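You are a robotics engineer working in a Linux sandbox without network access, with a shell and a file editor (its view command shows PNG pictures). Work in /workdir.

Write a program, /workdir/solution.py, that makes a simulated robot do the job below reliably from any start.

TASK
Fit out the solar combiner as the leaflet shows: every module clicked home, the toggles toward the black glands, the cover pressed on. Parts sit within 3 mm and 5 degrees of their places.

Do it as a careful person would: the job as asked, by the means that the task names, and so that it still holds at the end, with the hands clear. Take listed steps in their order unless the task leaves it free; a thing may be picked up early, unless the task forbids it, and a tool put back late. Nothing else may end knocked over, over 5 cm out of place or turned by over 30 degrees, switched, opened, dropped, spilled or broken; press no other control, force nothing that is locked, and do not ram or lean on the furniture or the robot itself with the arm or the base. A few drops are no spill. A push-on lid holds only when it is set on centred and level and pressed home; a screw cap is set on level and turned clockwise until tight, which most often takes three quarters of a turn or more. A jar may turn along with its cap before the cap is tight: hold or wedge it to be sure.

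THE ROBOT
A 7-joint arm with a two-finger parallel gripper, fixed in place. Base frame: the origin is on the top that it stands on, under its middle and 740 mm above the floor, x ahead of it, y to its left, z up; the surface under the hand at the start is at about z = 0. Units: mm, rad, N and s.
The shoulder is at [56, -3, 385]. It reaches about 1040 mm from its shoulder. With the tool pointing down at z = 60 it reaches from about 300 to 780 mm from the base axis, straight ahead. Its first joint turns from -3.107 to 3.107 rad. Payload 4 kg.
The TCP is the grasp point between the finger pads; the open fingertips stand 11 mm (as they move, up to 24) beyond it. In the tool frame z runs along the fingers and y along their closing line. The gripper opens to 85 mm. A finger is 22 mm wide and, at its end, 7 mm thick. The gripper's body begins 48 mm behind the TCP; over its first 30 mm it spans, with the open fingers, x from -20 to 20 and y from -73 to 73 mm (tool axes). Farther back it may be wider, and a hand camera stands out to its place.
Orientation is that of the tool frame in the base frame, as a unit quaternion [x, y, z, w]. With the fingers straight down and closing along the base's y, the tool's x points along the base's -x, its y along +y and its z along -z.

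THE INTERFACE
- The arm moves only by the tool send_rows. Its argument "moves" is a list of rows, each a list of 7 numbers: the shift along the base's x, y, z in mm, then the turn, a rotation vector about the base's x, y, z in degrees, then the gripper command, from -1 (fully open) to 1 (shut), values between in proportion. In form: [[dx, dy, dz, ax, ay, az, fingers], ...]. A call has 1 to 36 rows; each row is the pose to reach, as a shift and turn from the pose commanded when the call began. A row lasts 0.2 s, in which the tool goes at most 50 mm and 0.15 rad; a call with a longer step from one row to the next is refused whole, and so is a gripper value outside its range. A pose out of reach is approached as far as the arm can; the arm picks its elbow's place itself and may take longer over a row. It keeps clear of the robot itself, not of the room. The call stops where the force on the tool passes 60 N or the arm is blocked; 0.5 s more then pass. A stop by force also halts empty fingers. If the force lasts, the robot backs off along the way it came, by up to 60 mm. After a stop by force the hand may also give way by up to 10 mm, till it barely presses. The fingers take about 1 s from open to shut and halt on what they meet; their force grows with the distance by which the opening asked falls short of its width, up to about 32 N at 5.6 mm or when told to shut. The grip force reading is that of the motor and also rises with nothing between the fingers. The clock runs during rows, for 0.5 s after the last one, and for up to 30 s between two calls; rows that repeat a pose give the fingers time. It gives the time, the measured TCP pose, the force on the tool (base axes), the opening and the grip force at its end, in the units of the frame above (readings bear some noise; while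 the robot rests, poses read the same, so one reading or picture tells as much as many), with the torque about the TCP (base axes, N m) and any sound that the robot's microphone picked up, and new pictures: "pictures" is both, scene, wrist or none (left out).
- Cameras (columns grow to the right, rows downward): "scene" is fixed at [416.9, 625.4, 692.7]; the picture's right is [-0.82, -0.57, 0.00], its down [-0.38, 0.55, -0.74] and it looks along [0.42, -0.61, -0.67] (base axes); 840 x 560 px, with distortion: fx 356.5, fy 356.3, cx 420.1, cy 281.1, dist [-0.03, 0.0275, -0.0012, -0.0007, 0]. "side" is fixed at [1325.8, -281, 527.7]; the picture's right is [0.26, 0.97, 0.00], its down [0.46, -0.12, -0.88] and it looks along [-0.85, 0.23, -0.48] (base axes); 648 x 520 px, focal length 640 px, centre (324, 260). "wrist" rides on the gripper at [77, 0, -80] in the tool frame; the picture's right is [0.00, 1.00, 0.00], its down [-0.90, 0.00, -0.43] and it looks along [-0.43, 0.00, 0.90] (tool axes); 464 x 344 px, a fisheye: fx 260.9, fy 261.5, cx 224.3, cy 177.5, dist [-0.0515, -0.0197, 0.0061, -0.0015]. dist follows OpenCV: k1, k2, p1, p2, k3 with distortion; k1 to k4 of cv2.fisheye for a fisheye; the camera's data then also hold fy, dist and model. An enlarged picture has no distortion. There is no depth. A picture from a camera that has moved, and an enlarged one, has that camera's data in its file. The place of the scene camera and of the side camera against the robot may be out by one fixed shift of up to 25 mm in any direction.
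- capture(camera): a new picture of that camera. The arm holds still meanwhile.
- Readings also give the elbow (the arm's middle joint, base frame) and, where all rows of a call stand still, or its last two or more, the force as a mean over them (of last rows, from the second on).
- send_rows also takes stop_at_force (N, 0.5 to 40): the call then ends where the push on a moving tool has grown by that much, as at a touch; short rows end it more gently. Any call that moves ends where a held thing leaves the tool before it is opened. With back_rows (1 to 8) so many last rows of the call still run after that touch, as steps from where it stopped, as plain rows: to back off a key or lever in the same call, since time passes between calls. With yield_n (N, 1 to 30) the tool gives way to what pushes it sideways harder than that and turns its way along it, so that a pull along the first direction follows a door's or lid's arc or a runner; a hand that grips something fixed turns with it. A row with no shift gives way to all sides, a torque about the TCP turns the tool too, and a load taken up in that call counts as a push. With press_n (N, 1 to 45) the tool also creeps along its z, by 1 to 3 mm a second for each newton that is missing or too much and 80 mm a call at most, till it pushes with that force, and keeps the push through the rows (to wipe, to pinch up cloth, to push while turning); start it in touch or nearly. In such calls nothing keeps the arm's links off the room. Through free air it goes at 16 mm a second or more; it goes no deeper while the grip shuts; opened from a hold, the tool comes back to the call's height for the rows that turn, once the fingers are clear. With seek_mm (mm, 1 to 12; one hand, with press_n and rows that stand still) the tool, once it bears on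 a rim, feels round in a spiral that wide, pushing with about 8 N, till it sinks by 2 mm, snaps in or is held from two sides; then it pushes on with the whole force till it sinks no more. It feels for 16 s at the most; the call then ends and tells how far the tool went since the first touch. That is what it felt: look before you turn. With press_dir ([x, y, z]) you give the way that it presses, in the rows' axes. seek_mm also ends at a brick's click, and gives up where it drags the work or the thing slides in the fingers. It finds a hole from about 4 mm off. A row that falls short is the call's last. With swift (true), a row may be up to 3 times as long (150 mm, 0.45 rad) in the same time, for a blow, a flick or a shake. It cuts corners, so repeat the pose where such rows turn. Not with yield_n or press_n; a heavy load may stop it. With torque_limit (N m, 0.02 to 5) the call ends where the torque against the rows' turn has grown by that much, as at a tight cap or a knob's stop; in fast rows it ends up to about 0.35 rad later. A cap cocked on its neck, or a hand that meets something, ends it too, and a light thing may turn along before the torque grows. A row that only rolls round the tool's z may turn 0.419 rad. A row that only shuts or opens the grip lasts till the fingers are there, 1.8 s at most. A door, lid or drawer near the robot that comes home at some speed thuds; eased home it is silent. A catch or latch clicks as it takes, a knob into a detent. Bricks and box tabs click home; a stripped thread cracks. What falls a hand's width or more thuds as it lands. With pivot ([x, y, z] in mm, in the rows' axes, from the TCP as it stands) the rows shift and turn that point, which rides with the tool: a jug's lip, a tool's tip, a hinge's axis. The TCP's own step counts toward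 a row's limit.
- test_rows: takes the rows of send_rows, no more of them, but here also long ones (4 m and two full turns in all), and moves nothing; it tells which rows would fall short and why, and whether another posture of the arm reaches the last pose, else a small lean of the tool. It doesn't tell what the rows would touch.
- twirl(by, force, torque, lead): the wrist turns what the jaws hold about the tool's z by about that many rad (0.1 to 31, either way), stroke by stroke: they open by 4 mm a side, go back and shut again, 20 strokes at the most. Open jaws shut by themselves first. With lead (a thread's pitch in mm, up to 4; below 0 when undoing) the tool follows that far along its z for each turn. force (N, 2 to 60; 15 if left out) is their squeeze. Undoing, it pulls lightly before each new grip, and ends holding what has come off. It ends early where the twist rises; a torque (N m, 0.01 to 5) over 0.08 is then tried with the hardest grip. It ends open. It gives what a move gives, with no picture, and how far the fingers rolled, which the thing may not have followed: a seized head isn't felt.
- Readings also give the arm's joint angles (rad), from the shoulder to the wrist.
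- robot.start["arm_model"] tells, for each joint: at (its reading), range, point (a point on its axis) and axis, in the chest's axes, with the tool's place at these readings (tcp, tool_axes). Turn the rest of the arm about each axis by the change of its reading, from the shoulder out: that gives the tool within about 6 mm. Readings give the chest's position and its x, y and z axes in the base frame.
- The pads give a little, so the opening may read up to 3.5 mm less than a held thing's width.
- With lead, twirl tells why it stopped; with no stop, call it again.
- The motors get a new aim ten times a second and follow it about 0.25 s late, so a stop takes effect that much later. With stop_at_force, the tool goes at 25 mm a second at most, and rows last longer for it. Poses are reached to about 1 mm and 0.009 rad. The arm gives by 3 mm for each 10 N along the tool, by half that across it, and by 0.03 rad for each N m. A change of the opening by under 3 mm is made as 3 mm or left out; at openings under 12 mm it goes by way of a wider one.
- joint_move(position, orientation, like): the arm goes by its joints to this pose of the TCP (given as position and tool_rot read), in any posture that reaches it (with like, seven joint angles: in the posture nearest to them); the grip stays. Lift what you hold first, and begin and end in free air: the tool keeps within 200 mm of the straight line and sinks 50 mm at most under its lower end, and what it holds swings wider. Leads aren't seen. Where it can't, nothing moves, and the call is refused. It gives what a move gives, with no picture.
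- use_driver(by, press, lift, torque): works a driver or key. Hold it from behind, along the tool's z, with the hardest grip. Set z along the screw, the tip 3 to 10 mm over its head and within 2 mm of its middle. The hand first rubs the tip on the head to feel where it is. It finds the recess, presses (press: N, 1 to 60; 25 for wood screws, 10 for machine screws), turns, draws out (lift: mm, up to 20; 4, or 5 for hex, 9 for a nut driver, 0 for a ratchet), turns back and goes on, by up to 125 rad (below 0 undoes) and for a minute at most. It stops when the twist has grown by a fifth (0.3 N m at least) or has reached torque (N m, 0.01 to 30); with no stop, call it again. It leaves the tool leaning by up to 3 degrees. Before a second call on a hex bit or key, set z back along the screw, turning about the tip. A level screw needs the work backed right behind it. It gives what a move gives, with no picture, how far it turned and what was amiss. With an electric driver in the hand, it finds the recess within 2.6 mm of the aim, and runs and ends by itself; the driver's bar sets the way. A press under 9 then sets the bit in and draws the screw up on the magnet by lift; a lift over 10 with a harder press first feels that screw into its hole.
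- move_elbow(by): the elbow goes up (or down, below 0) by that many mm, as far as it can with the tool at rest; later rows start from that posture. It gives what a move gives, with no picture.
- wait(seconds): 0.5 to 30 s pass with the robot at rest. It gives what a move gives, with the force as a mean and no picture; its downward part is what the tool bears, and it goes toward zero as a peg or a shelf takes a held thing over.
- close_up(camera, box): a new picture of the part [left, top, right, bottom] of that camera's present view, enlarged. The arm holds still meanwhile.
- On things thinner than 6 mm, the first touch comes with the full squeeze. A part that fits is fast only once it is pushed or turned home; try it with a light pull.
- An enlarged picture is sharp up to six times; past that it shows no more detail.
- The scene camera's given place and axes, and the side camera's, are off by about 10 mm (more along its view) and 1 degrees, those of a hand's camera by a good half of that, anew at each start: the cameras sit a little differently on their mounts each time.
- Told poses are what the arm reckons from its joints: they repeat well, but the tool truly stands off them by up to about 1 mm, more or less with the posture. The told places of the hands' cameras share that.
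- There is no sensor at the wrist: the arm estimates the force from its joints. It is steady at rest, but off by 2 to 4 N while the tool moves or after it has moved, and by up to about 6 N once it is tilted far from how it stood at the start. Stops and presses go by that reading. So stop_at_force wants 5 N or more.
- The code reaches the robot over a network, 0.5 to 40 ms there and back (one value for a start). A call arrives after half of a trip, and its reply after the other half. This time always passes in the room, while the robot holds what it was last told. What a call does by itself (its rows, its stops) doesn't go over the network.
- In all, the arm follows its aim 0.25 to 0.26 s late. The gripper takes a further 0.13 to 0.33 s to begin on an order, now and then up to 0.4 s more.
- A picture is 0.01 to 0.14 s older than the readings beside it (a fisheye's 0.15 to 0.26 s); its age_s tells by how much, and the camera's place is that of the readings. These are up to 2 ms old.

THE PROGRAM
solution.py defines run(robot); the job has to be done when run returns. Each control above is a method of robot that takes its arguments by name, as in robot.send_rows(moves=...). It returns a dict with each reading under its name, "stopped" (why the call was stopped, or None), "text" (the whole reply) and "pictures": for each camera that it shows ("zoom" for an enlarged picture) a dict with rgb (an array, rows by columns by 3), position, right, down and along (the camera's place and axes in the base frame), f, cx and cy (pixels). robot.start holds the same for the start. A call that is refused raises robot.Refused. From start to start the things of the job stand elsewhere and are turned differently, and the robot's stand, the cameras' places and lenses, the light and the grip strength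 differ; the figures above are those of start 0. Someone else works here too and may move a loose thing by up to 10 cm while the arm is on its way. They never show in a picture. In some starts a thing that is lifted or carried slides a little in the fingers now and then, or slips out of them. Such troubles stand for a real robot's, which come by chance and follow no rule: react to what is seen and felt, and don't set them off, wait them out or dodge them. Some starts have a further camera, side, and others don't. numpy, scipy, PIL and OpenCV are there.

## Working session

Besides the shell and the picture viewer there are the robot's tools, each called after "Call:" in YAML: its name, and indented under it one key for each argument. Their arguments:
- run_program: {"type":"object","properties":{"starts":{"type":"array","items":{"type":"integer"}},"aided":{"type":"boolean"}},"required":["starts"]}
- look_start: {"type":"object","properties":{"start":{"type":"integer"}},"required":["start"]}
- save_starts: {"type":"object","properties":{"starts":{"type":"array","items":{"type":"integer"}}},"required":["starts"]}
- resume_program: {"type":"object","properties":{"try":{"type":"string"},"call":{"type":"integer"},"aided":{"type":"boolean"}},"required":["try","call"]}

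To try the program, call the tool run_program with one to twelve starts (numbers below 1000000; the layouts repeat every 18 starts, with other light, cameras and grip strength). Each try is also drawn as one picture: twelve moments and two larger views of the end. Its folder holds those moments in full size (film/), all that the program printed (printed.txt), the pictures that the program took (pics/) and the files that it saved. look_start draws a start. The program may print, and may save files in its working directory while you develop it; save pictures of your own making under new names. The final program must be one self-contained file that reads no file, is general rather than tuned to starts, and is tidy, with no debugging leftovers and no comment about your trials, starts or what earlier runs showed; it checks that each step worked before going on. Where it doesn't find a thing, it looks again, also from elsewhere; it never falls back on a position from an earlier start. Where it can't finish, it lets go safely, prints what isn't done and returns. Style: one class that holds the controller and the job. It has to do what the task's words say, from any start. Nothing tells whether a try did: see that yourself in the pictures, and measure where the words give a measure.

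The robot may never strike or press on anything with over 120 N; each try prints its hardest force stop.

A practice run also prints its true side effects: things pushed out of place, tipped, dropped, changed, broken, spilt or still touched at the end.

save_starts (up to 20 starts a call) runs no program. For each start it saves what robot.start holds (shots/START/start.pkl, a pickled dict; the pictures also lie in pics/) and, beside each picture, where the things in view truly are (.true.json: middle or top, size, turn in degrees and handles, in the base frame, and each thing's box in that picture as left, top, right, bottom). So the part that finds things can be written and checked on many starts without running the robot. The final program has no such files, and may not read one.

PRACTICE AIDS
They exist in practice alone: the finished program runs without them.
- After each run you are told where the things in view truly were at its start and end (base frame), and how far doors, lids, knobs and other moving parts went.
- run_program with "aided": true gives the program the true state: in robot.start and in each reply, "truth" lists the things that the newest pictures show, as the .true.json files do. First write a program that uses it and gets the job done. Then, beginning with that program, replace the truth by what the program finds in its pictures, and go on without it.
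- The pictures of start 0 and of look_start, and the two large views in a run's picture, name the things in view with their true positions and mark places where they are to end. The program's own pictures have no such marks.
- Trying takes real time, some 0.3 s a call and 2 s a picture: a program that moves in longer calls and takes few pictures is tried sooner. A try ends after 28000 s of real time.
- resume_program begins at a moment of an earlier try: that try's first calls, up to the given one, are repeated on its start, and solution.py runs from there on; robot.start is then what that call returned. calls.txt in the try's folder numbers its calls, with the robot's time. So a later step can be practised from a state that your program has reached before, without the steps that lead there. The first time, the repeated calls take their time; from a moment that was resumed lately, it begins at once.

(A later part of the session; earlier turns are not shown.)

```bash
cd /workdir && cat src/p4.py
```

```text
# ---------------------------------------------------------------- the job

SEATS = [*[('breaker', shift(x, 0, 7.3)) for x in (-67, -49, -31, -13)], ('isolator', shift(14, 0, 7.3)),
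         ('surge base', shift(50, 0, 7.3)), ('cartridge', shift(41, 0, 29.4)), ('cartridge', shift(59, 0, 29.4)),
         ('end stop', shift(72.5, 0, 7.3)), ('cover', shift(0, 0, 25.2))]
FIRST_TOUCH = {'cartridge': 6, 'cover': 6}
SQUEEZE = 9.0
WORK_AREA = (580, 380)
SEARCH_GRIDS = (((-320, -130), (-320, 120), (-100, 120), (-100, -130), (120, -130), (120, 120), (320, 120), (320, -130)),
                ((450, -150), (450, 150), (220, 200), (220, 0), (220, -220), (0, -220), (0, 200), (-220, 200),
                 (-220, 0), (-220, -220), (-470, -150), (-470, 150)))
SEARCH_SLANTS = ((0, 0), (0.35, 0.35), (-0.35, 0.35), (0, -0.45))
CHECK_SLANTS = ((-0.4, 0.3), (-0.2, -0.4), (0, 0), (0.3, 0.3))
ROUND_VIEWS = ((0, 0), (0, 0.5), (-0.35, 0.35), (-0.5, 0), (-0.35, -0.35), (0, -0.5), (0.35, -0.35), (0.5, 0), (0.35, 0.35))
CALIBRATION_VIEWS = ((-150, 5, 270, 0), (-90, -10, 270, 100), (-70, -32, 290, 0), (-10, -5, 290, -120),
                     (0, 15, 270, 0), (10, -5, 290, 120), (70, -32, 290, 0), (90, -10, 270, -100), (150, 5, 270, 0))


class Trouble(Exception):
    """A step went wrong; it may be tried again after a new look."""

    def __init__(self, text, tries=1):
        super().__init__(text)
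        self.tries = tries


class Fitter:
    """Drives the arm and fits out the box."""

    def __init__(self, robot):
        self.robot = robot
        self.reading = robot.start
        self.aim = self.tool
        self.width = FULLY_OPEN
        self.lens = robot.start['pictures']['wrist']
        self.camera = inv(self.tool) @ make_view(self.lens).pose
        self.mount = np.eye(4)
        self.box = self.area = None
        self.seats = [Part(kind, pose) for kind, pose in SEATS]
        self.leaflet, self.loose, self.seated, self.hints, self.failures, self.dragged = [], [], [], [], [], []
        self.held = self.grip = self.attempt = None
        self.clicked = False
        self.fixed = placed(STAND, np.eye(4))

    # ------------------------------------------------------------ moving

    @property
    def tool(self):
        return frame(Rotation.from_quat(self.reading['tool_rot']).as_matrix(), self.reading['position'])

    @property
    def joints(self):
        return np.array(self.reading['joint angles'])

    def move(self, goal, step=30.0, hold=1, **options):
        """Goes straight to a pose; tells whether it got there without a stop."""
        change = np.r_[goal[:3, 3] - self.aim[:3, 3], rotvec(goal[:3, :3] @ self.aim[:3, :3].T)]
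        count = int(np.ceil(max(np.linalg.norm(change[:3]) / step, np.linalg.norm(change[3:]) / 5, 1)))
        rows = [[*(change * min(k / count, 1)).tolist(), 1 - 2 * self.width / FULLY_OPEN]
                for k in range(1, min(count + hold, 36) + 1)]
        self.reading = self.robot.send_rows(moves=rows, **options)
        self.clicked |= any(sound in str(self.reading.get('heard')) for sound in ('snap', 'click'))
        arrived = count <= 36 and not self.reading['stopped'] and 'short' not in self.reading['text']
        self.aim = goal if arrived else self.tool
        return arrived

    def creep(self, goal, force=12.0):
        """Goes slowly to a pose where nothing should be in the way."""
        if not self.move(goal, stop_at_force=force):
            raise Trouble(f"the hand did not get through ({self.reading['stopped']})")

    def set_fingers(self, width):
        self.width = float(np.clip(width, 0, FULLY_OPEN))
        self.move(self.aim, hold=0)

    def travel_room(self, q, tool=None):
        """The gap round the arm and its load in a posture, when all that is on the table counts as tall."""
        tool = links(q)[2] if tool is None else tool
        moving = np.r_[forearm(q), placed(np.r_[HAND_BODY, fingers(0, FULLY_OPEN)], tool)]
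        if self.held:
            moving = np.r_[moving, placed(BLOCKS[self.held.kind], tool @ self.held.pose)]
        table = placed(blocks((-2000, 2000, -2000, 2000, -100, CARRY_HEIGHT - 20)), np.eye(4))
        return clearance(moving, np.r_[self.fixed, table])

    def route(self, goal):
        """Postures to pass by joint moves so that the arm keeps clear, ending at the goal; or None."""
        def detours(pose, q):
            yield 0, []
            for rise in (50, 130, 240):
                for higher in itertools.islice(raised(pose, rise), 1):
                    yield 60 + rise + 60 * abs(posture(higher) - q).max(), [posture(higher)]
                yield 90 + rise, [q - np.eye(7)[1] * rise / 500]

        start, end = self.joints, posture(goal)
        ways = sorted(itertools.product(detours(self.aim, start), detours(goal, end)), key=lambda w: w[0][0] + w[1][0])
        tightest = min(self.travel_room(start), self.travel_room(end)) - 4
        for margin, ((_, first), (_, second)) in itertools.product((18, 8), ways):
            legs = list(itertools.pairwise([start, *first, *second, end]))
            if all(self.travel_room(q) >= min(margin, tightest)
                   for a, b in legs for q in np.linspace(a, b, 3 + int(abs(a - b).max() / 0.15))[1:]):
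                return [q for a, b in legs for q in self.split(a, b) + [b]]
        return None

    def split(self, start, end):
        """Stops on a joint move that keep each leg so short and straight that the robot needs no way of its own."""
        path = np.array([links(q)[2][:3, 3] for q in np.linspace(start, end, 9)])
        bow = np.linalg.norm(path - np.linspace(path[0], path[-1], 9), axis=1).max()
        if abs(end - start).max() < 1.2 and bow < 150 and path[:, 2].min() > min(path[0, 2], path[-1, 2]) - 35:
            return []
        half = (start + end) / 2
        return self.split(start, half) + [half] + self.split(half, end)

    def leg(self, q, halvings=3):
        """One joint move; where the robot finds no way, two shorter ones, and at last a straight one."""
        pose = links(q)[2]
        try:
            self.reading = self.robot.joint_move(position=pose[:3, 3].tolist(), like=q.tolist(),
                                                 orientation=Rotation.from_matrix(pose[:3, :3]).as_quat().tolist())
            self.aim = pose
        except self.robot.Refused:
            if halvings:
                self.leg(0.55 * self.joints + 0.45 * q, halvings - 1)
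                return self.leg(q, halvings - 1)
            self.move(pose, step=15, hold=3)
        if self.reading['stopped'] or np.linalg.norm(self.tool[:3, 3] - pose[:3, 3]) > 8:
            self.aim = self.tool
            raise Trouble(f"the arm did not get there ({self.reading['stopped']})")

    def travel(self, goal):
        """Goes through free air to a pose above all that is on the table."""
        stops = None if posture(goal) is None else self.route(goal)
        if stops is None:
            raise Trouble('no free way for the arm')
        for q in stops:
            self.leg(q)

    # ------------------------------------------------------------ looking

    def picture(self, point, radius):
        """An enlarged wrist picture round a point, with the hand, the stand and the leaflet as its screens."""
        self.reading = self.robot.wait(seconds=0.5)
        local = apply(inv(self.tool @ self.camera @ self.mount), point)
        angle = np.arctan2(np.hypot(*local[:2]), local[2])
        centre = np.array([self.lens['cx'], self.lens['cy']]) + self.lens['f'] * angle * unit(local[:2] + 1e-9)
        half = self.lens['f'] * np.arctan2(radius, np.linalg.norm(local))
        size = self.lens['rgb'].shape[1::-1]
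        centre = np.clip(centre, 30, np.array(size) - 30)
        box = np.r_[np.maximum(centre - half, 0), np.minimum(centre + half, size)].astype(int).tolist()
        view = make_view(self.robot.close_up(camera='wrist', box=box)['pictures']['zoom'])
        view.pose = view.told @ self.mount
        opening = np.clip(self.reading['opening'], 0, FULLY_OPEN)
        view.screens = [(fingers(opening, opening + 2), self.tool), (STAND, np.eye(4)), *self.leaflet]
        return view

    def viewpoint(self, point, yaw, tilt, distance):
        """The tool pose from which the camera sees a point in the part of its picture above the fingers."""
        pose = turn(z=yaw) @ turn(y=tilt) @ DOWN
        sight = pose[:3, :3] @ unit(np.array([-0.18, 0, 1]))
        return shift(*(point - distance * sight - apply(pose, self.camera[:3, 3]))) @ pose, sight

    def look(self, point, radius, distance, sight=-UP):
        """Takes a picture of a point, as nearly along the sight as the arm can."""
        now = self.joints
        options = []
        for yaw, tilt, extra in itertools.product(range(0, 360, 20), (-55, -40, -25, -10, 5, 20, 35), (0, 90)):
            pose, line = self.viewpoint(np.array(point, float), yaw, tilt, distance + extra)
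            q = posture(pose)
            if q is not None:
                off = np.arccos(np.clip(line @ sight, -1, 1))
                options.append((6 * off + 0.25 * abs(q - now).max() + 0.01 * (extra + abs(tilt)), q, pose))
        options = (pose for _, q, pose in sorted(options, key=lambda o: o[0]) if self.travel_room(q, pose) >= 20)
        for pose in itertools.islice(options, 4):
            try:
                self.travel(pose)
                return self.picture(point, radius)
            except Trouble:
                continue
        raise Trouble('no place to look from')

    def box_guesses(self):
        """Places where the box may be: as the fixed cameras see it, then all over the table."""
        for camera in ('scene', 'side'):
            if camera in self.robot.start['pictures']:
                height, width = self.robot.start['pictures'][camera]['rgb'].shape[:2]
                view = make_view(self.robot.close_up(camera=camera, box=[0, 0, width, height])['pictures']['zoom'])
                view.screens = [(STAND, np.eye(4))]
                found = match(view, gains(view), 'box', ['upright'], np.array([450, 0, 15.0]), 550, 5,
                              range(0, 360, 6), ring=20)
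                yield found[0][1][:3, 3]
        for angle in (0, 25, -25, 50, -50, 75, -75):
            yield apply(turn(z=angle), [480, 0, 0]) + SHOULDER * [1, 1, 0]

    def find_box(self):
        """Finds the box, and from views all round it also how the wrist camera truly sits."""
        self.leaflet = []
        for guess in self.box_guesses():
            try:
                view = self.look(guess + 15 * UP, 200, 460)
            except Trouble:
                continue
            box, support = box_in(view, guess + 15 * UP, 120, range(0, 360, 4))
            if support > 0.45 and abs(right_way_round(view, box)) > 0.3:
                break
        else:
            raise Trouble('the box was not found')
        self.box = box @ turn(z=0 if right_way_round(view, box) > 0 else 180)
        room = self.fixed
        behind = self.look(apply(self.box, [0, 220, 0]), 330, 500, unit(0.4 * self.box[:3, 1] - UP))
        self.find_leaflet(behind, room)
        centre, views, poses = self.box[:3, 3] * [1, 1, 0] + 15 * UP, [], []
        for roll, tilt, distance, aside in CALIBRATION_VIEWS:
            pose = self.viewpoint(centre, heading(centre - SHOULDER) + roll, tilt, distance)[0] @ shift(y=aside)
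            if posture(pose) is None or self.travel_room(posture(pose), pose) < 20:
                continue
            try:
                self.travel(pose)
            except Trouble:
                continue
            view = self.picture(centre, 135)
            seen, support = box_in(view, centre, 35, heading(self.box[:3, 0]) + np.arange(-3, 3.1, 1))
            if support > 0.45:
                views.append(view)
                poses.append(seen)
        if len(views) < 3:
            raise Trouble('too few good views of the box')
        self.mount, self.box = calibrate(views, poses)
        self.seats = [Part(kind, self.box @ pose) for kind, pose in SEATS]
        behind.pose = behind.told @ self.mount
        self.find_leaflet(behind, room)

    def find_leaflet(self, view, room):
        """Adds the leaning leaflet and the wall behind it to the room's obstacles."""
        votes = {name: value * (outline(view, BLOCKS['box'], self.box) == 0) for name, value in gains(view).items()}
        _, foot = match(view, votes, 'leaflet foot', ['upright'], apply(self.box, [0, 260, 0]), 200, 5,
                        heading(self.box[:3, 0]) + np.arange(-40, 41, 2))[0]
        tiles = blocks(*[(x, x + 55, -6, 60, z, z + 56) for x in range(-220, 220, 55) for z in range(-6, 330, 56)])
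        self.leaflet = [(tiles, foot @ turn(x=-33))]
        wall = apply(inv(self.box) @ foot, [(-210, 195, 0), (210, 195, 0)])[:, 1].max()
        self.fixed = np.r_[room, placed(blocks((-220, 220, -8, 150, -20, 330)), foot @ turn(x=-33)),
                           placed(blocks((-2000, 2000, wall, wall + 500, 0, 2000)), self.box)]

    def in_area(self, point):
        return (abs(apply(inv(self.box), point)[:2]) < WORK_AREA).all()

    def note(self, view, suspect=None):
        """Brings the list of loose parts up to date with a view."""
        before, found = self.loose, scan(view, self.loose, self.standing(), suspect)
        self.loose = [part for part in found if self.in_area(part.centre)]
        self.hints += [part.centre for part in before if part not in self.loose]

    def missing(self):
        return Counter(self.unfitted()) - Counter(part.kind for part in self.loose)

    def slant(self, x, y):
        """A line of sight that leans from straight down by so much along the box's axes."""
        return unit(self.box[:3, :3] @ [x, y, -1])

    def study(self, point):
        """Looks at a place from all round for missing parts, also for such as lean or lie on something."""
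        views = []
        for x, y in ROUND_VIEWS:
            if self.missing():
                with suppress(Trouble):
                    views.append(self.look(point, 150, 330, self.slant(x, y)))
                    self.note(views[-1])
        fixed = [Part('box', self.box), *self.seated]
        kinds = self.missing() if len(views) > 2 else ()
        found = [locate(views, kind, fixed, self.loose, self.seat(kind).pose) for kind in kinds]
        for part in filter(None, found):
            self.loose = settle(self.loose, part)

    def search(self):
        """Looks for the parts that are not known: where they last were, all over the table, and at what is odd there."""
        studied = []

        def study_new(points):
            new = (point for point in points if all(np.linalg.norm(point - other) > 60 for other in studied))
            for point in itertools.islice(new, 4):
                studied.append(point)
                self.study(point)

        study_new(self.hints[::-1])
        for lean, grid in zip(SEARCH_SLANTS, itertools.cycle(SEARCH_GRIDS)):
            riddles = []
            for x, y in grid:
                if self.missing():
                    with suppress(Trouble):
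                        view = self.look(apply(self.box, [x, y, 20]), 200, 400, self.slant(*lean))
                        self.note(view)
                        riddles += [riddle for riddle in view.riddles if self.in_area(riddle[1])]
            if self.area is not None:
                study_new([apply(self.box, [0, 0, 20])])
            study_new(point for _, point in sorted(riddles, key=lambda riddle: -riddle[0]))
        self.hints = []

    def inspect(self, part):
        """Works out anew from close by how a part lies; a cartridge is looked at from all sides for its window."""
        point, sights = part.centre, [-UP]
        if part.kind == 'cartridge' and rest_of(part.pose) != 'upright':
            sights = [unit(apply(turn(z=heading(part.pose[:3, 2]) + yaw), [-1, 0, -1])) for yaw in (25, 205, 115, 295)]
        for sight in sights:
            self.note(self.look(point, 150 if part.kind == 'cover' else 95, 270, sight), suspect=part)
            part = next((other for other in self.loose if np.linalg.norm(other.centre - point) < 25), part)
            part.inspected = True
            if part in self.loose and (part.marked or part.kind != 'cartridge'):
                break
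```

```bash
cd /workdir && cat src/p5.py
```

```text
    # ------------------------------------------------------------ planning

    def standing(self, ignored=None):
        """The box and what is fitted in it, as screens."""
        return [(BLOCKS['box'], self.box), *(solid(part) for part in self.seated if part is not ignored)]

    def obstacles(self, *ignored):
        parts = [part for part in self.loose + self.seated if part not in ignored]
        return np.concatenate([self.fixed, placed(BLOCKS['box'], self.box), *map(bulk, parts)])

    def modules(self):
        """The room that the modules will take in the box."""
        return placed(blocks((-76, 77, -40, 40, 7, 52), (-76, 68, -23, 23, 52, 78)), self.box)

    def unfitted(self):
        return [seat.kind for seat in self.seats if seat not in self.seated]

    def seat(self, kind):
        """A part of this kind as it would sit in the first free place for it."""
        return min((seat for seat in self.seats if seat.kind == kind), key=lambda seat: seat in self.seated)

    def worn_out(self, tool):
        """Whether a handling with the tool at about this pose has failed twice."""
        return sum(near(tool, failed, 10, 12) for failed in self.failures) >= 2

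    def free_spots(self, kind, obstacles):
        """Roomy places in easy reach, between things that are known to stand on the table."""
        radius = np.linalg.norm(corners(BLOCKS[kind])[..., :2], axis=2).max()
        low, high = self.area + [[radius / 2], [-radius / 2]]
        rated = []
        for place in itertools.product(np.arange(low[0], high[0], 30), np.arange(low[1], high[1], 30), [0]):
            x, y, _ = apply(self.box, place)
            reach = np.hypot(x - SHOULDER[0], y)
            if 330 < reach < 690:
                room = clearance(placed(blocks((-1, 1, -1, 1, 0, 80)), shift(x, y)), obstacles, radius + 90)
                failed = sum(np.hypot(*(tool[:2, 3] - (x, y))) < 50 for tool in self.failures)
                rated.append((room - 0.15 * abs(reach - 520) - 40 * failed, (x, y)))
        spots = []
        for _, spot in sorted(rated, reverse=True):
            if len(spots) < 10 and all(np.hypot(*np.subtract(spot, other)) > 55 for other in spots):
                spots.append(spot)
        return spots

    def good_stage(self, kind, grip, rest, spots, obstacles, q, margin):
        """A pose to put a gripped part in from which it can be taken further; or None."""
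        later = np.r_[obstacles, self.modules()]
        return next((pose for pose in stages(kind, grip, rest, spots, obstacles, q, margin)
                     if workable(kind, pose, self.seat(kind).pose, later)), None)

    def plan_fitting(self, part, margin, ignored=()):
        """A grip in which a part can go straight to its seat; or None."""
        if rest_of(part.pose) == 'upright':
            for pose, grip in ways_to_seat(part.kind, part.pose, self.seat(part.kind).pose,
                                           self.obstacles(part, *ignored), margin):
                if not self.worn_out(pose @ grip.pose):
                    part.pose = pose
                    return SimpleNamespace(part=part, grip=grip, rest=None)
        return None

    def plan_staging(self, part, margin, ignored=()):
        """A grip in which a part can be turned toward upright, or else just moved to a better place; or None."""
        obstacles, rest = self.obstacles(part, *ignored), rest_of(part.pose)
        spots = self.free_spots(part.kind, obstacles)
        for new_rest in better_rests(rest) + [rest]:
            for grip in carrying_grips(part.kind, rest, new_rest):
                tool = part.pose @ grip.pose
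                if access(part.kind, part.pose, grip, obstacles, margin) and not self.worn_out(tool) and self.good_stage(
                        part.kind, grip, new_rest, spots, obstacles, posture(tool), 8) is not None:
                    return SimpleNamespace(part=part, grip=grip, rest=new_rest)
        return None

    def plan_salvage(self, part, margin):
        """Any grip in which a part can be taken, however it lies, and set down in a handier way; or None."""
        obstacles = self.obstacles(part)
        spots = self.free_spots(part.kind, obstacles)
        grips = (grip for grip in any_grips(part.kind, part.pose, obstacles, margin) if not self.worn_out(part.pose @ grip.pose))
        for grip in itertools.islice(grips, 600):
            rests = rests_for(part.kind, grip, 1.5)
            if rests and access(part.kind, part.pose, grip, obstacles, margin):
                for rest in rests:
                    if self.good_stage(part.kind, grip, rest, spots, obstacles, posture(part.pose @ grip.pose), 8) is not None:
                        return SimpleNamespace(part=part, grip=grip, rest=rest)
        return None

    def plan_clearing(self, part, margin):
        """A way to move a neighbour that keeps the hand from a part; or None."""
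        close = sorted((other for other in self.loose if other is not part),
                       key=lambda other: clearance(bulk(other), bulk(part), 200))[:3]
        for count in (1, 2, 3):
            for group in itertools.combinations(close, count):
                if self.plan_fitting(part, margin, group) or self.plan_staging(part, margin, group):
                    plan = next(filter(None, (self.plan_staging(other, margin) for other in group)), None)
                    if plan:
                        return plan
        return None

    def plan_ahead(self, kind):
        """A way to move a later part that the modules would hem in; or None."""
        for part in self.loose:
            if part.kind != kind and clearance(bulk(part), self.modules(), 120) < 120:
                later = np.r_[self.obstacles(*self.loose), self.modules()]
                rest = rest_of(part.pose)
                if not any(access(part.kind, part.pose, grip, later, 4) for grip in carrying_grips(part.kind, rest, rest)):
                    plan = self.plan_staging(part, 3.0)
                    if plan:
                        return plan
        return None

    def plan(self, parts, planners):
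        """The first handling of one of the parts that a planner finds, if it can with room to spare."""
        for margin, planner, part in itertools.product((3.0, 1.0), planners, parts):
            plan = planner(part, margin)
            if plan:
                return plan
        if parts[0].inspected:
            self.nudge(parts[0])
        else:
            self.inspect(parts[0])
        raise Trouble(f'no way to take the {parts[0].kind} as it lay', tries=2)

    # ------------------------------------------------------------ handling

    def confirm(self, part, planned, grip, radius):
        """Looks that the part is still where it was and that the way to it is still free."""
        self.note(self.picture(part.centre, radius))
        if part not in self.loose or np.linalg.norm(part.centre - apply(planned, middle(part.kind))) > 6:
            raise Trouble(f'the {part.kind} is not where it was')
        obstacles = self.obstacles(part)
        if clearance(placed(np.r_[HAND_BODY, fingers(grip.width, self.width)], part.pose @ grip.pose), obstacles) < 0:
            raise Trouble(f'something is in the way to the {part.kind}')

    def pick(self, part, grip):
        """Takes a part and lifts it above everything else, unless it has fallen into its seat and is fast there."""
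        planned, self.attempt = part.pose, part.pose @ grip.pose
        way = next(filter(None, (access(part.kind, planned, grip, self.obstacles(part), gap) for gap in (3.0, 1.0))))
        self.travel(way.above)
        self.set_fingers(way.opening)
        self.confirm(part, planned, grip, 160)
        self.creep(part.pose @ grip.pose @ shift(z=-STANDOFF))
        self.confirm(part, planned, grip, 100)
        tool = part.pose @ grip.pose
        self.loose.remove(part)
        self.hints.append(part.centre)
        self.creep(tool @ shift(z=5 - STANDOFF))
        self.creep(tool)
        self.set_fingers(grip.width - SQUEEZE)
        if not -4.5 < self.reading['opening'] - grip.width < 3.5:
            raise Trouble(f'the fingers did not close on the {part.kind} as they should')
        self.hints.pop()
        self.held, self.grip = Part(part.kind, inv(self.tool) @ part.pose, marked=part.marked), grip
        if any(near(pose, self.seat(part.kind).pose, 6, 6) for pose in alike(part.kind, part.pose)) and self.is_fast():
            return self.leave_seated()
        self.creep(shift(*(way.lifted - planned @ grip.pose)[:3, 3]) @ tool, 20)
        self.creep(way.above, 20)
        self.check_hold(first=True)

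    def nudge(self, part):
        """Drags a part that the fingers cannot get round a little, so that it may come to lie better."""
        self.loose.remove(part)
        self.hints.append(part.centre)
        self.failures = []
        ways = (way for way in drags(part.kind, part.pose, self.obstacles())
                if not any(np.linalg.norm((way[1] - end)[:3, 3]) < 12 for end in self.dragged))
        start, end = next(ways, (None, None))
        if start is not None:
            self.dragged.append(end)
            self.travel(shift(z=CARRY_HEIGHT + 10) @ start)
            self.set_fingers(0)
            self.creep(shift(z=8) @ start)
            self.move(shift(z=-2) @ start, step=2, stop_at_force=5)
            self.move(end, step=3, stop_at_force=14)
            self.rise()
            self.set_fingers(FULLY_OPEN)

    def holding(self):
        return self.reading['opening'] > self.width + 3.5

    def check_hold(self, first=False):
        """Looks how the part sits in the fingers: as it was taken, slid down, or knocked askew."""
        kind, expected, axes = self.held.kind, self.tool @ self.held.pose, self.tool[:3, :3]
        view = self.picture(apply(expected, middle(kind)), 150 if kind == 'cover' else 75)
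        if not self.holding():
            raise Trouble(f'the {kind} slipped out')
        lower = [shift(z=-slide) @ expected for slide in (0, 6, 12, 18)]
        guesses = [(0.0, fit(view, kind, expected, (0.5, 0.4, 0.3, 0.15, 0.3, 0.15), axes=axes)),
                   *[(0.08, fit(view, kind, pose, (0.5, 0.5, 2.5, 0.3, 0.3, 0.3))) for pose in lower[1:]],
                   *[(0.2, fit(view, kind, pose, (3, 0.4, 3, 0.3, 4, 0.3), axes=axes)) for pose in lower]]
        doubt, (pose, self.held.merit) = max(guesses, key=lambda guess: guess[1][1] - guess[0])
        if first or doubt:
            self.held.pose = inv(self.tool) @ pose
        return view

    def put_down(self, rest):
        """Sets the held part on a free spot: in that rest and handy for the next step, or else as it can."""
        kind, obstacles = self.held.kind, self.obstacles()
        grip = SimpleNamespace(pose=inv(self.held.pose), width=self.grip.width)
        spots = self.free_spots(kind, obstacles)
        rests = sorted(rests_for(kind, grip, 0), key=lambda name: name != rest)
        options = itertools.chain(
            (self.good_stage(kind, grip, name, spots, obstacles, self.joints, 4) for name in rests),
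            (pose for name in rests for pose in stages(kind, grip, name, spots, obstacles, self.joints, 1)))
        stage = next((pose for pose in options if pose is not None), None)
        if stage is None:
            raise Trouble(f'no place for the {kind}')
        way, self.attempt = access(kind, stage, grip, obstacles, 1), stage @ grip.pose
        self.travel(way.above)
        self.check_hold()
        self.creep(shift(z=LIFT) @ stage @ inv(self.held.pose))
        self.creep(shift(z=20) @ stage @ inv(self.held.pose))
        self.check_hold()
        self.move(shift(z=-4.5) @ stage @ inv(self.held.pose), step=3, stop_at_force=6)
        if not self.holding() or apply(self.tool, self.held.centre)[2] > apply(stage, middle(kind))[2] + 4:
            raise Trouble(f'the {kind} did not get down to the table')
        self.set_fingers(way.opening)
        known = self.held.marked or kind not in LOOKALIKES
        part, self.held = Part(kind, stage, GOOD_MATCH, marked=self.held.marked, inspected=known), None
        self.loose.append(part)
        self.creep(self.aim @ shift(z=-STANDOFF))
        self.note(self.picture(part.centre, 100))
        self.creep(way.above)

    def press(self, lean):
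        """Pushes down, harder and harder and with a lean to one side, till there is a click, and eases off."""
        give, start = compliance(self.joints), self.tool
        for load in (6, 12, 17, 22, 27, 32, 38):
            if self.clicked:
                break
            self.move(shift(*give @ (lean - load * UP)) @ start, hold=2)
        self.move(shift(*give @ (-14 * UP)) @ self.tool, hold=2)
        self.move(self.tool)

    def is_fast(self):
        """Whether the held part stays down under a light pull."""
        start, pull = self.tool, compliance(self.joints) @ (6 * UP)
        self.move(shift(*pull) @ start, hold=2)
        rise = self.tool[2, 3] - start[2, 3]
        self.move(shift(*-2 * pull) @ start, hold=2)
        self.move(start)
        return rise < 0.25 * pull[2] and self.holding()

    def push_home(self):
        """Lowers the held part into its seat, from a little beside its neighbour, and presses it in."""
        kind = self.held.kind
        seat = self.seat(kind).pose
        aside = 4 if clearance(placed(BLOCKS[kind], seat @ shift(4, 0, 11)), self.obstacles()) > 0 else 0
        level = {'cover': 20, 'cartridge': 34}.get(kind, 18)
        self.attempt = None

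        def at(x, y, z):
            return seat @ shift(x, y, z) @ inv(self.held.pose)

        def check_grip():
            self.check_hold()
            if not near(inv(self.held.pose), self.grip.pose, 4, 4):
                raise Trouble(f'the {kind} has moved in the fingers')

        self.travel(at(aside, 0, CARRY_HEIGHT))
        check_grip()
        self.creep(at(aside, 0, level))
        for x, y in ((0, 0), (-1, 0), (-0.5, 0.8), (-0.5, -0.8), (1.2, 0)):
            check_grip()
            self.clicked = False
            for place, step in ((at(aside, y, 11), 30), (at(x, y, 9), 30), (at(x, y, -4), 1.5)):
                if not self.move(place, step, stop_at_force=7):
                    break
            if not self.holding():
                raise Trouble(f'the {kind} slipped out')
            if self.tool[2, 3] - at(0, 0, 0)[2, 3] < FIRST_TOUCH.get(kind, 1) + 2.5:
                self.press(lean=-0.6 * aside * seat[:3, 0])
                if self.tool[2, 3] - at(0, 0, 0)[2, 3] < 3 and (self.clicked or self.is_fast()):
                    break
            self.creep(shift(z=at(0, 0, level)[2, 3] - self.tool[2, 3]) @ self.tool, 20)
            self.creep(at(aside, 0, level), 20)
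        else:
            raise Trouble(f'the {kind} did not click home')
        self.leave_seated()

    def leave_seated(self):
        part, self.held = self.seat(self.held.kind), None
        self.seated.append(part)
        self.set_fingers(self.grip.width + 12)
        self.move(self.aim @ shift(z=-STANDOFF), stop_at_force=15)
        view = self.picture(*framing([part]))
        self.move(shift(z=CARRY_HEIGHT - STANDOFF) @ self.aim, stop_at_force=15)
        self.check_seats([part], view)

    def check_seats(self, parts, *views):
        """Looks, if need be from several sides, that fitted parts are in their places and the right way round."""
        more = (self.look(*framing(parts), 280, self.slant(x, y)) for x, y in CHECK_SLANTS)
        for view in itertools.chain(views, more):
            parts = [part for part in parts if not in_place(view, part, self.standing(part))]
            if not parts:
                return
        self.seated = [part for part in self.seated if part not in parts]
        self.hints += [part.centre for part in parts]
        raise Trouble(f'the {parts[0].kind} is not in its place')

    def rise(self):
        """Lifts the hand and its load above all that is on the table; tells whether nothing held it back."""
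        bottom = lowest(self.held.kind, self.tool @ self.held.pose) if self.held else apply(self.tool, [0, 0, 24])[2]
        higher = next(raised(self.aim, max(CARRY_HEIGHT + 10 - bottom, 0)), self.aim)
        return (self.move(shift(z=min(higher[2, 3] - self.aim[2, 3], LIFT)) @ self.aim, stop_at_force=20)
                and self.move(higher, stop_at_force=20))

    def recover(self):
        """Gets the hand clear and empty after a step went wrong; a part that is caught is left where it is."""
        self.aim = self.tool
        self.move(self.aim, hold=3)
        if self.held and self.holding() and self.rise():
            self.check_hold()
            return self.put_down(rest_of(self.tool @ self.held.pose))
        if self.held:
            self.hints.append(apply(self.tool, self.held.centre) * [1, 1, 0] + 20 * UP)
            self.held = None
        if self.reading['grasp_force'] > 5:
            self.set_fingers(self.reading['opening'] + 12)
        if not self.rise():
            self.move(self.aim @ shift(z=-STANDOFF), stop_at_force=20)
            self.rise()

    # ------------------------------------------------------------ the steps

    def step(self):
        """One look or one handling toward fitting the next part; what has gone astray is put right first."""
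        kind = self.unfitted()[0]
        if self.hints or all(part.kind != kind for part in self.loose):
            self.search()
        strays = sorted((part for part in self.loose if part.astray), key=lambda part: -part.centre[2])
        parts = sorted((part for part in self.loose if part.kind == kind),
                       key=lambda part: (TURNS_LEFT[rest_of(part.pose)], -part.merit))
        if strays:
            plan = self.plan(strays, [self.plan_salvage])
        elif parts:
            planners = self.plan_fitting, self.plan_staging, self.plan_clearing, self.plan_salvage
            plan = self.plan_ahead(kind) or self.plan(parts, planners)
        else:
            raise Trouble(f'the {kind} was not found', tries=12)
        if not plan.part.inspected and (plan.part.merit < 0.8 or not plan.part.marked):
            return self.inspect(plan.part)
        if kind == 'cover' and not plan.rest:
            self.check_seats(self.seated)
        self.pick(plan.part, plan.grip)
        if self.held and plan.rest:
            self.put_down(plan.rest)
        elif self.held:
            self.push_home()

    def survey(self):
        self.move(shift(z=max(0, 390 - self.aim[2, 3])) @ self.aim)
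        self.find_box()
        self.search()
        footprints = [apply(part.pose, corners(BLOCKS[part.kind])) for part in self.loose + [Part('box', self.box)]]
        points = apply(inv(self.box), np.concatenate(footprints).reshape(-1, 3))[:, :2]
        self.area = np.array([points.min(0), points.max(0)])

    def persist(self, action, is_done, tries):
        """Repeats an action till its work is done, getting the hand clear and empty after each trouble."""
        troubled = False
        while tries > 0:
            try:
                self.attempt = None
                if troubled:
                    self.recover()
                troubled = False
                action()
                tries -= 1
            except (Trouble, self.robot.Refused) as trouble:
                print(f'Trouble: {trouble}.')
                self.failures += [] if self.attempt is None else [self.attempt]
                troubled, tries = True, tries - getattr(trouble, 'tries', 1)
            if is_done() and not troubled:
                self.failures = []
                return True
        return False

    def let_go(self):
        """Lowers a part that found no place till it rests on something, opens the fingers and raises the hand."""
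        if self.held:
            self.move(shift(z=-lowest(self.held.kind, self.tool @ self.held.pose)) @ self.aim, stop_at_force=6)
            self.set_fingers(self.grip.width + 12)
            self.held = None
        for higher in itertools.islice(raised(self.aim, max(250 - self.aim[2, 3], 0)), 1):
            self.move(higher, stop_at_force=20)

    def fit_out(self):
        """Does the whole job, as far as it can, and tells what is left."""
        if self.area is not None or self.persist(self.survey, lambda: self.area is not None, 3):
            for count in range(len(self.seated), len(SEATS)):
                if not self.persist(self.step, lambda: len(self.seated) > count, 30):
                    self.persist(self.recover, lambda: self.held is None, 3)
                    break
        self.let_go()
        left = self.unfitted()
        print(f"Not fitted: {', '.join(left)}." if left else 'All parts have clicked home and the cover is on.')


def run(robot):
    Fitter(robot).fit_out()
```

```bash
cd /workdir && cat dev1.py && cat sol_drop.py && cat lg.sh tr.sh && cat sv.py && cat off.py && cat dv.py
```

```text
import pickle,time,contextlib,traceback,sys
from lay import *
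np.set_printoptions(suppress=True,precision=1,linewidth=170)
def r1(x): return np.round(np.array(x,float),1)
def six(p): return r1(np.r_[p[:3,3],rotvec(p[:3,:3])])
def tag(p): return f'{p.kind[:5]}:{rest_of(p.pose)[:2]}({p.centre[0]:.0f},{p.centre[1]:.0f}){p.merit:.2f}'+'*'*p.marked
class Dev(Fitter):
    verbose=False
    def say(s,*a): print(f'[{s.robot.n} {s.reading["time_s"]:.0f}s]',*a,flush=True)
    def picture(s,point,radius):
        v=super().picture(point,radius); v.rgb=s.robot.last['pictures']['zoom']['rgb']; v.tool=s.tool; v.q=s.joints; v.truth=s.robot.last.get('truth'); v.held=s.held and (s.held.kind,s.held.pose.copy()); v.n=s.robot.n; v.items=[]
        v.seated=[(p.kind,p.pose) for p in s.seated]; v.known=[(p.kind,p.pose,p.merit,p.marked) for p in s.loose]
        s.flush(); s.views=[v]; return v
    def flush(s):
        with open('log.pkl','ab') as f:
            for v in s.views: pickle.dump((SimpleNamespace(**{**v.__dict__,'image':None,'maps':None}),dict(box=s.box,mount=s.mount,leaflet=s.leaflet,fixed=s.fixed,area=s.area)),f)
        s.views=[]
    def note(s,v,suspect=None):
        b=list(s.loose); super().note(v,suspect); v.items=[(p.kind,p.pose) for p in s.loose]
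        g=[tag(p) for p in b if p not in s.loose]; n=[tag(p) for p in s.loose if p not in b]
        if g or n: s.say('  note','-',*g,'+',*n)
        v.maps=None
        if s.area is not None:
            for t in v.truth or []:
                if max(t['size'])<200 and 'combiner' not in t['name'] and 'foot_top_z' in t and all(np.linalg.norm(p.centre-t['centre'])>8 for p in s.loose+s.seated):
                    key=(t['name'],*np.round(np.array(t['centre'])/4))
                    if key not in s.__dict__.setdefault('odd',set()): s.odd.add(key); s.say('  UNSEEN',t['name'],t['centre'],'box',r1(apply(inv(s.box),t['centre'])).round(),'tilt',t['tilt'],t['foot_top_z'])
    def study(s,point):
        if not s.missing(): return
        b=list(s.loose); n=s.robot.n; super().study(point); v=s.views[-1]; v.items=[(p.kind,p.pose) for p in s.loose]; v.known=[(p.kind,p.pose,p.merit,p.marked) for p in s.loose]
        s.say('study',r1(apply(inv(s.box),point)).round(),'calls',s.robot.n-n,[(tag(p),p.astray*1,apply(inv(s.box),p.centre).round().tolist(),round(np.degrees(np.arccos(p.pose[2,2]))),min((round(np.linalg.norm(p.centre-t['centre']),1) for t in v.truth or []),default=None)) for p in s.loose if p not in b].__str__().replace('np.float64','').replace('np.int64',''))
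    def nudge(s,p): n=len(s.dragged); s.say('nudge',tag(p)); super().nudge(p); s.say('NUDGE',[r1(apply(inv(s.box),e[:3,3])) for e in s.dragged[n:]])
    def leg(s,q,h=3):
        q0,t0,n=s.joints,s.reading['time_s'],s.robot.n
        super().leg(q,h)
        e=s.reading['time_s']-t0-0.65-2.87*abs(s.joints-q0).max()
        if s.robot.n==n+1 and (e-s.robot.gap>0.8 or abs(s.joints-q).max()>0.2): s.say('DETOUR',round(e,1),round(s.robot.gap,1),q0.round(2).tolist(),q.round(2).tolist(),round(abs(s.joints-q).max(),2),bool(s.held))
    def inspect(s,p): s.say('inspect',tag(p)); super().inspect(p)
    def pick(s,p,g): s.say('PICK',tag(p),'w',g.width,'tilt',round(np.degrees(np.arccos(min(1,-(p.pose@g.pose)[2,2]))))); super().pick(p,g)
    def put_down(s,rest): s.say('put_down',rest); super().put_down(rest)
    def push_home(s):
        s.say('push_home'); s.verbose=True; k=s.held.kind
        try: super().push_home(); s.say('SEATED',k)
        finally: s.verbose=False
    def check_seats(s,parts,*views):
        import main
        n=s.robot.n; orig=main.in_place; rec=[]
        def ip(view,part,others):
            e=examine(view,part.kind,part.pose,others,True); d=inv(part.pose)@e.pose
            rec.append(f'{part.kind[0]}{e.merit:.2f}/{np.linalg.norm(d[:3,3]):.1f}/{np.linalg.norm(rotvec(d[:3,:3])):.1f}'+'*'*e.marked); view.items=view.items+[(e.kind,e.pose)]
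            return orig(view,part,others)
        main.in_place=ip
        try: super().check_seats(parts,*views)
        finally:
            main.in_place=orig; v=s.views[-1]
            s.say('  seat' if len(parts)==1 else 'AUDIT',*rec,'calls',s.robot.n-n,[(r1(apply(inv(parts[-1].pose),t['centre'])-middle(parts[-1].kind)).tolist(),t['tilt']) for t in v.truth or [] if np.linalg.norm(t['centre']-parts[-1].centre)<9])
    def check_hold(s,first=False):
        a=s.held.pose; v=super().check_hold(first); s.say('  hold',six(inv(a)@s.held.pose),round(s.held.merit,2),'open',s.reading['opening']); v.items=[(s.held.kind,s.tool@s.held.pose)]
        return v
    def move(s,goal,*a,**k):
        ok=super().move(goal,*a,**k); r=s.reading
        p=inv(s.seat(s.held.kind).pose)@s.tool@s.held.pose if s.verbose and s.held else None
        if p is not None and (p[2,3]<7 or not ok): s.say('    ~',six(p),'F',r1(r['ft_force']@s.box[:3,:3]),'M',r1(r['moment']@s.box[:3,:3]),(r['stopped'] or '')[:50],r.get('heard') or '')
        elif not ok or r.get('heard'): s.say('   stop' if not ok else '   heard',(r['stopped'] or '')[:150] or ' '.join(l for l in r['text'].splitlines() if 'short' in l),r.get('heard') or '')
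        return ok
class Tap:
    def __init__(s,r): s.r=r; s.n=0; s.q=s.p=0; s.c=time.process_time(); s.gap=0; s.since=0
    def __getattr__(s,n):
        f=getattr(s.r,n)
        if n in('start','Refused'): return f
        def g(**k):
            s.since+=time.process_time()-s.c; s.c=time.process_time()
            try: s.last=f(**k); s.gap=s.since; s.since=s.since*(n=='close_up'); s.c=time.process_time()
            except s.r.Refused as e:
                print('REFUSED',n,e,{a:np.round(b,2).tolist() for a,b in k.items() if a not in('moves','camera')},'from',s.q,s.p); raise
            s.n+=1
            s.q=s.last.get('joint angles',s.q); s.p=s.last.get('position',s.p)
            if n!='send_rows' and s.last.get('heard'): print('   HEARD',n,s.last['heard'])
            return s.last
        return g
def run(robot,res=None,job=None):
    t0=time.time(); end='done'
    if res: d=resumed(robot,*res)
    else: d=Dev(Tap(robot)); d.views=[]; d.start0=robot.start
    pickle.dump({k:v for k,v in d.start0.items() if k in('pictures','position','tool_rot')},open('start.pkl','wb'))
    with open('out.txt','w') as f, contextlib.redirect_stdout(f):
        try:
            if job and not res: d.survey()
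            if job: job(d)
            d.fit_out()
        except Exception as e: traceback.print_exc(file=f); end=repr(e)
    d.flush()
    o=open('out.txt').read()
    print(end,'seated',len(d.seated),'picks',o.count('PICK'),'troubles',o.count('Trouble:'),'cpu',round(time.process_time()),'wall',round(time.time()-t0))
def resumed(robot,run,n):
    """a Dev with the state that an earlier try had at call n"""
    from dv import load; L=load(run,False); v=[v for v in L['views'] if v.n<=n][-1]
    st=L['start']
    t=Tap(robot); d=Dev(SimpleNamespace(start=st)); d.robot=t; d.start0=st; t.n=n; d.views=[]
    d.reading=robot.start if 'tool_rot' in robot.start else t.wait(seconds=0.5); d.aim=d.tool
    d.box,d.fixed,d.leaflet,d.area,d.mount=L['box'],L['fixed'],L['leaflet'],L['area'],L['mount']
    d.loose=[Part(*k) for k in v.known]; [setattr(p,'inspected',p.astray) for p in d.loose]; d.seats=[Part(k,d.box@p) for k,p in SEATS]; d.seated=[x for x in d.seats if any(near(x.pose,k[1],1,1) for k in v.seated)]
    if v.held:
        d.held=Part(*v.held); w=min((z[2] for z in ZONES[d.held.kind]),key=lambda w:abs(w-d.reading['opening']))
        d.grip=SimpleNamespace(pose=inv(d.held.pose),width=w); d.width=w-SQUEEZE
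    else: d.width=min(85,d.reading['opening'])
    return d
def truth(d,name=''):
    r=d.robot.send_rows(moves=[[0,0,0,0,0,0,1-2*d.width/85]],pictures='both')
    print('  truth',[(t['name'][-7:],r1(apply(inv(d.box),t['centre'])).tolist(),t['tilt']) for t in r['truth'] if name in t['name'] and abs(apply(inv(d.box),t['centre'])[1])<40])
import sys; sys.path.insert(0,'/workdir')
from dev1 import *
import dev1
def job(d,N=1,P=0.6):
    rng=np.random.default_rng(int(abs(d.box[0,3]*1000))); done=Counter(); orig=d.push_home
    def push_home():
        k=len(d.seated); kind=d.held.kind
        if done[k]>=N or k in (1,2): return orig()
        done[k]+=1; seat=d.seat(kind).pose; H=inv(d.held.pose)
        aside,level=(0,20) if kind=='cover' else (4,34 if kind=='cartridge' else 18)
        if rng.random()<P:
            h=rng.uniform(level,100); d.travel(seat@shift(aside,0,100)@H); d.creep(seat@shift(aside,0,h)@H); w=f'descent {h:.0f}'
        else:
            o=rng.normal(0,30,2); d.travel(seat@shift(*o,105)@turn(*rng.normal(0,5,2),rng.normal(0,15))@H); w=f'travel {o.round()}'
        d.say('DROP',kind,w); x=d.width; d.set_fingers(min(d.grip.width+5,85)); d.move(d.aim,hold=3); d.set_fingers(x)
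        raise Trouble('forced')
    d.push_home=push_home
def run(robot): dev1.run(robot,None,job)
#!/bin/sh
# short log of a run
grep -v '    ~' runs/$1/out.txt | grep -v 'hold \[ *-\?0\.[0-9]* *-\?0\.[0-9]* *-\?0\.[0-9]* .*\] 0\.[6-9]' | sed 's/; the commanded pose.*//' | cut -c1-${2:-140}
#!/bin/sh
# troubles of runs
for r in runs/$1_start*; do echo "== $r"; grep -h -e Trouble -e REFUSED -e Error -e HEARD $r/out.txt | cut -c1-${2:-90} | sed 's/ {.*//' | sort | uniq -c | sort -rn | head -${3:-8}; done
from dv import *
import sys
L=load(sys.argv[1]); ims=[]; A=sys.argv[2:]; maps='m' in A; A=[a for a in A if a!='m']
def want(n): return any(int(a.split('-')[0])<=n<=int(a.split('-')[-1]) for a in A)
for v in L['views']:
    if want(v.n):
        ims.append(draw(v,v.items,1,v.n))
        if maps: ims.append(mapim(v))
print([v.n for v in L['views'] if want(v.n)])
tile(ims[:12],'v/a.png',min(4,len(ims)))
from dv import *
def fitter(L,n):
    v=[v for v in L['views'] if v.n<=n][-1]
    f=Fitter.__new__(Fitter); f.box=L['box']; f.fixed=L['fixed']; f.leaflet=L['leaflet']; f.area=L['area']; f.mount=L['mount']
    f.loose=[Part(*k) for k in v.known]; f.seats=[Part(k,f.box@p) for k,p in SEATS]; f.seated=[x for x in f.seats if any(near(x.pose,k[1],1,1) for k in v.seated)]; f.hints=[]; f.failures=[]; f.dragged=[]
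    f.held=v.held and Part(*v.held); f.aim=v.tool
    q=getattr(v,'q',None); q=posture(v.tool) if q is None else q
    f.reading={'tool_rot':Rotation.from_matrix(v.tool[:3,:3]).as_quat(),'position':v.tool[:3,3],'joint angles':q}
    return f,v
import pickle,time,glob
from main import *
from vw import tile
np.set_printoptions(precision=2,suppress=True,linewidth=160)
class Lazy(SimpleNamespace):
    def __getattr__(s,k):
        if k!='image': raise AttributeError(k)
        return cv2.GaussianBlur(s.rgb.astype(np.float32),(0,0),.7)
def load(run,lazy=True):
    f=open(glob.glob(f'/workdir/runs/{run}/log.pkl')[0],'rb'); L=pickle.load(f)
    if isinstance(L,tuple):
        R=[L]
        while True:
            try: R.append(pickle.load(f))
            except Exception: break
        L=dict(R[-1][1],views=[r[0] for r in R],start=pickle.load(open(f.name[:-7]+'start.pkl','rb')))
    L['views']=[Lazy(**{'riddles':[]}|{k:x for k,x in v.__dict__.items() if k!='image'}) for v in L['views']]
    return L
def draw(v,items,sc=1,tag='',screens=True):
    im=cv2.resize(v.rgb[...,::-1].copy(),None,fx=sc,fy=sc,interpolation=cv2.INTER_CUBIC)
    if screens:
        for parts,pose in v.screens:
            m=cv2.resize(outline(v,parts,pose),None,fx=sc,fy=sc); cv2.drawContours(im,cv2.findContours(m,0,1)[0],-1,(255,0,255))
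    for kind,pose,*c in items:
        P,H=edges(kind)[:2]; ok=~hidden(P,apply(inv(pose),v.pose[:3,3]),BLOCKS[kind][COLOURS[kind]!='glass'])
        for a,b in zip(project(v,apply(pose,(P-H*.6)[ok])),project(v,apply(pose,(P+H*.6)[ok]))):
            if abs(np.r_[a,b]).max()<3000: cv2.line(im,tuple((((a+.5)*sc-.5)*16).astype(int)),tuple((((b+.5)*sc-.5)*16).astype(int)),c[0] if c else (0,0,255),1,cv2.LINE_AA,4)
    cv2.putText(im,str(tag),(5,20),0,.6,(0,255,255),2)
    return im
def mapim(v):
    m=colour_maps(v); C=dict(table=(90,90,0),white=(255,255,255),dark=(140,0,140),orange=(0,120,255),yellow=(0,255,255),blue=(255,0,0),red=(0,0,255),green=(0,255,0))
    im=np.zeros(v.rgb.shape,np.float32)
    for k,c in C.items(): im=im*(1-m[k][...,None])+m[k][...,None]*np.array(c)
    return im.astype(np.uint8)
```

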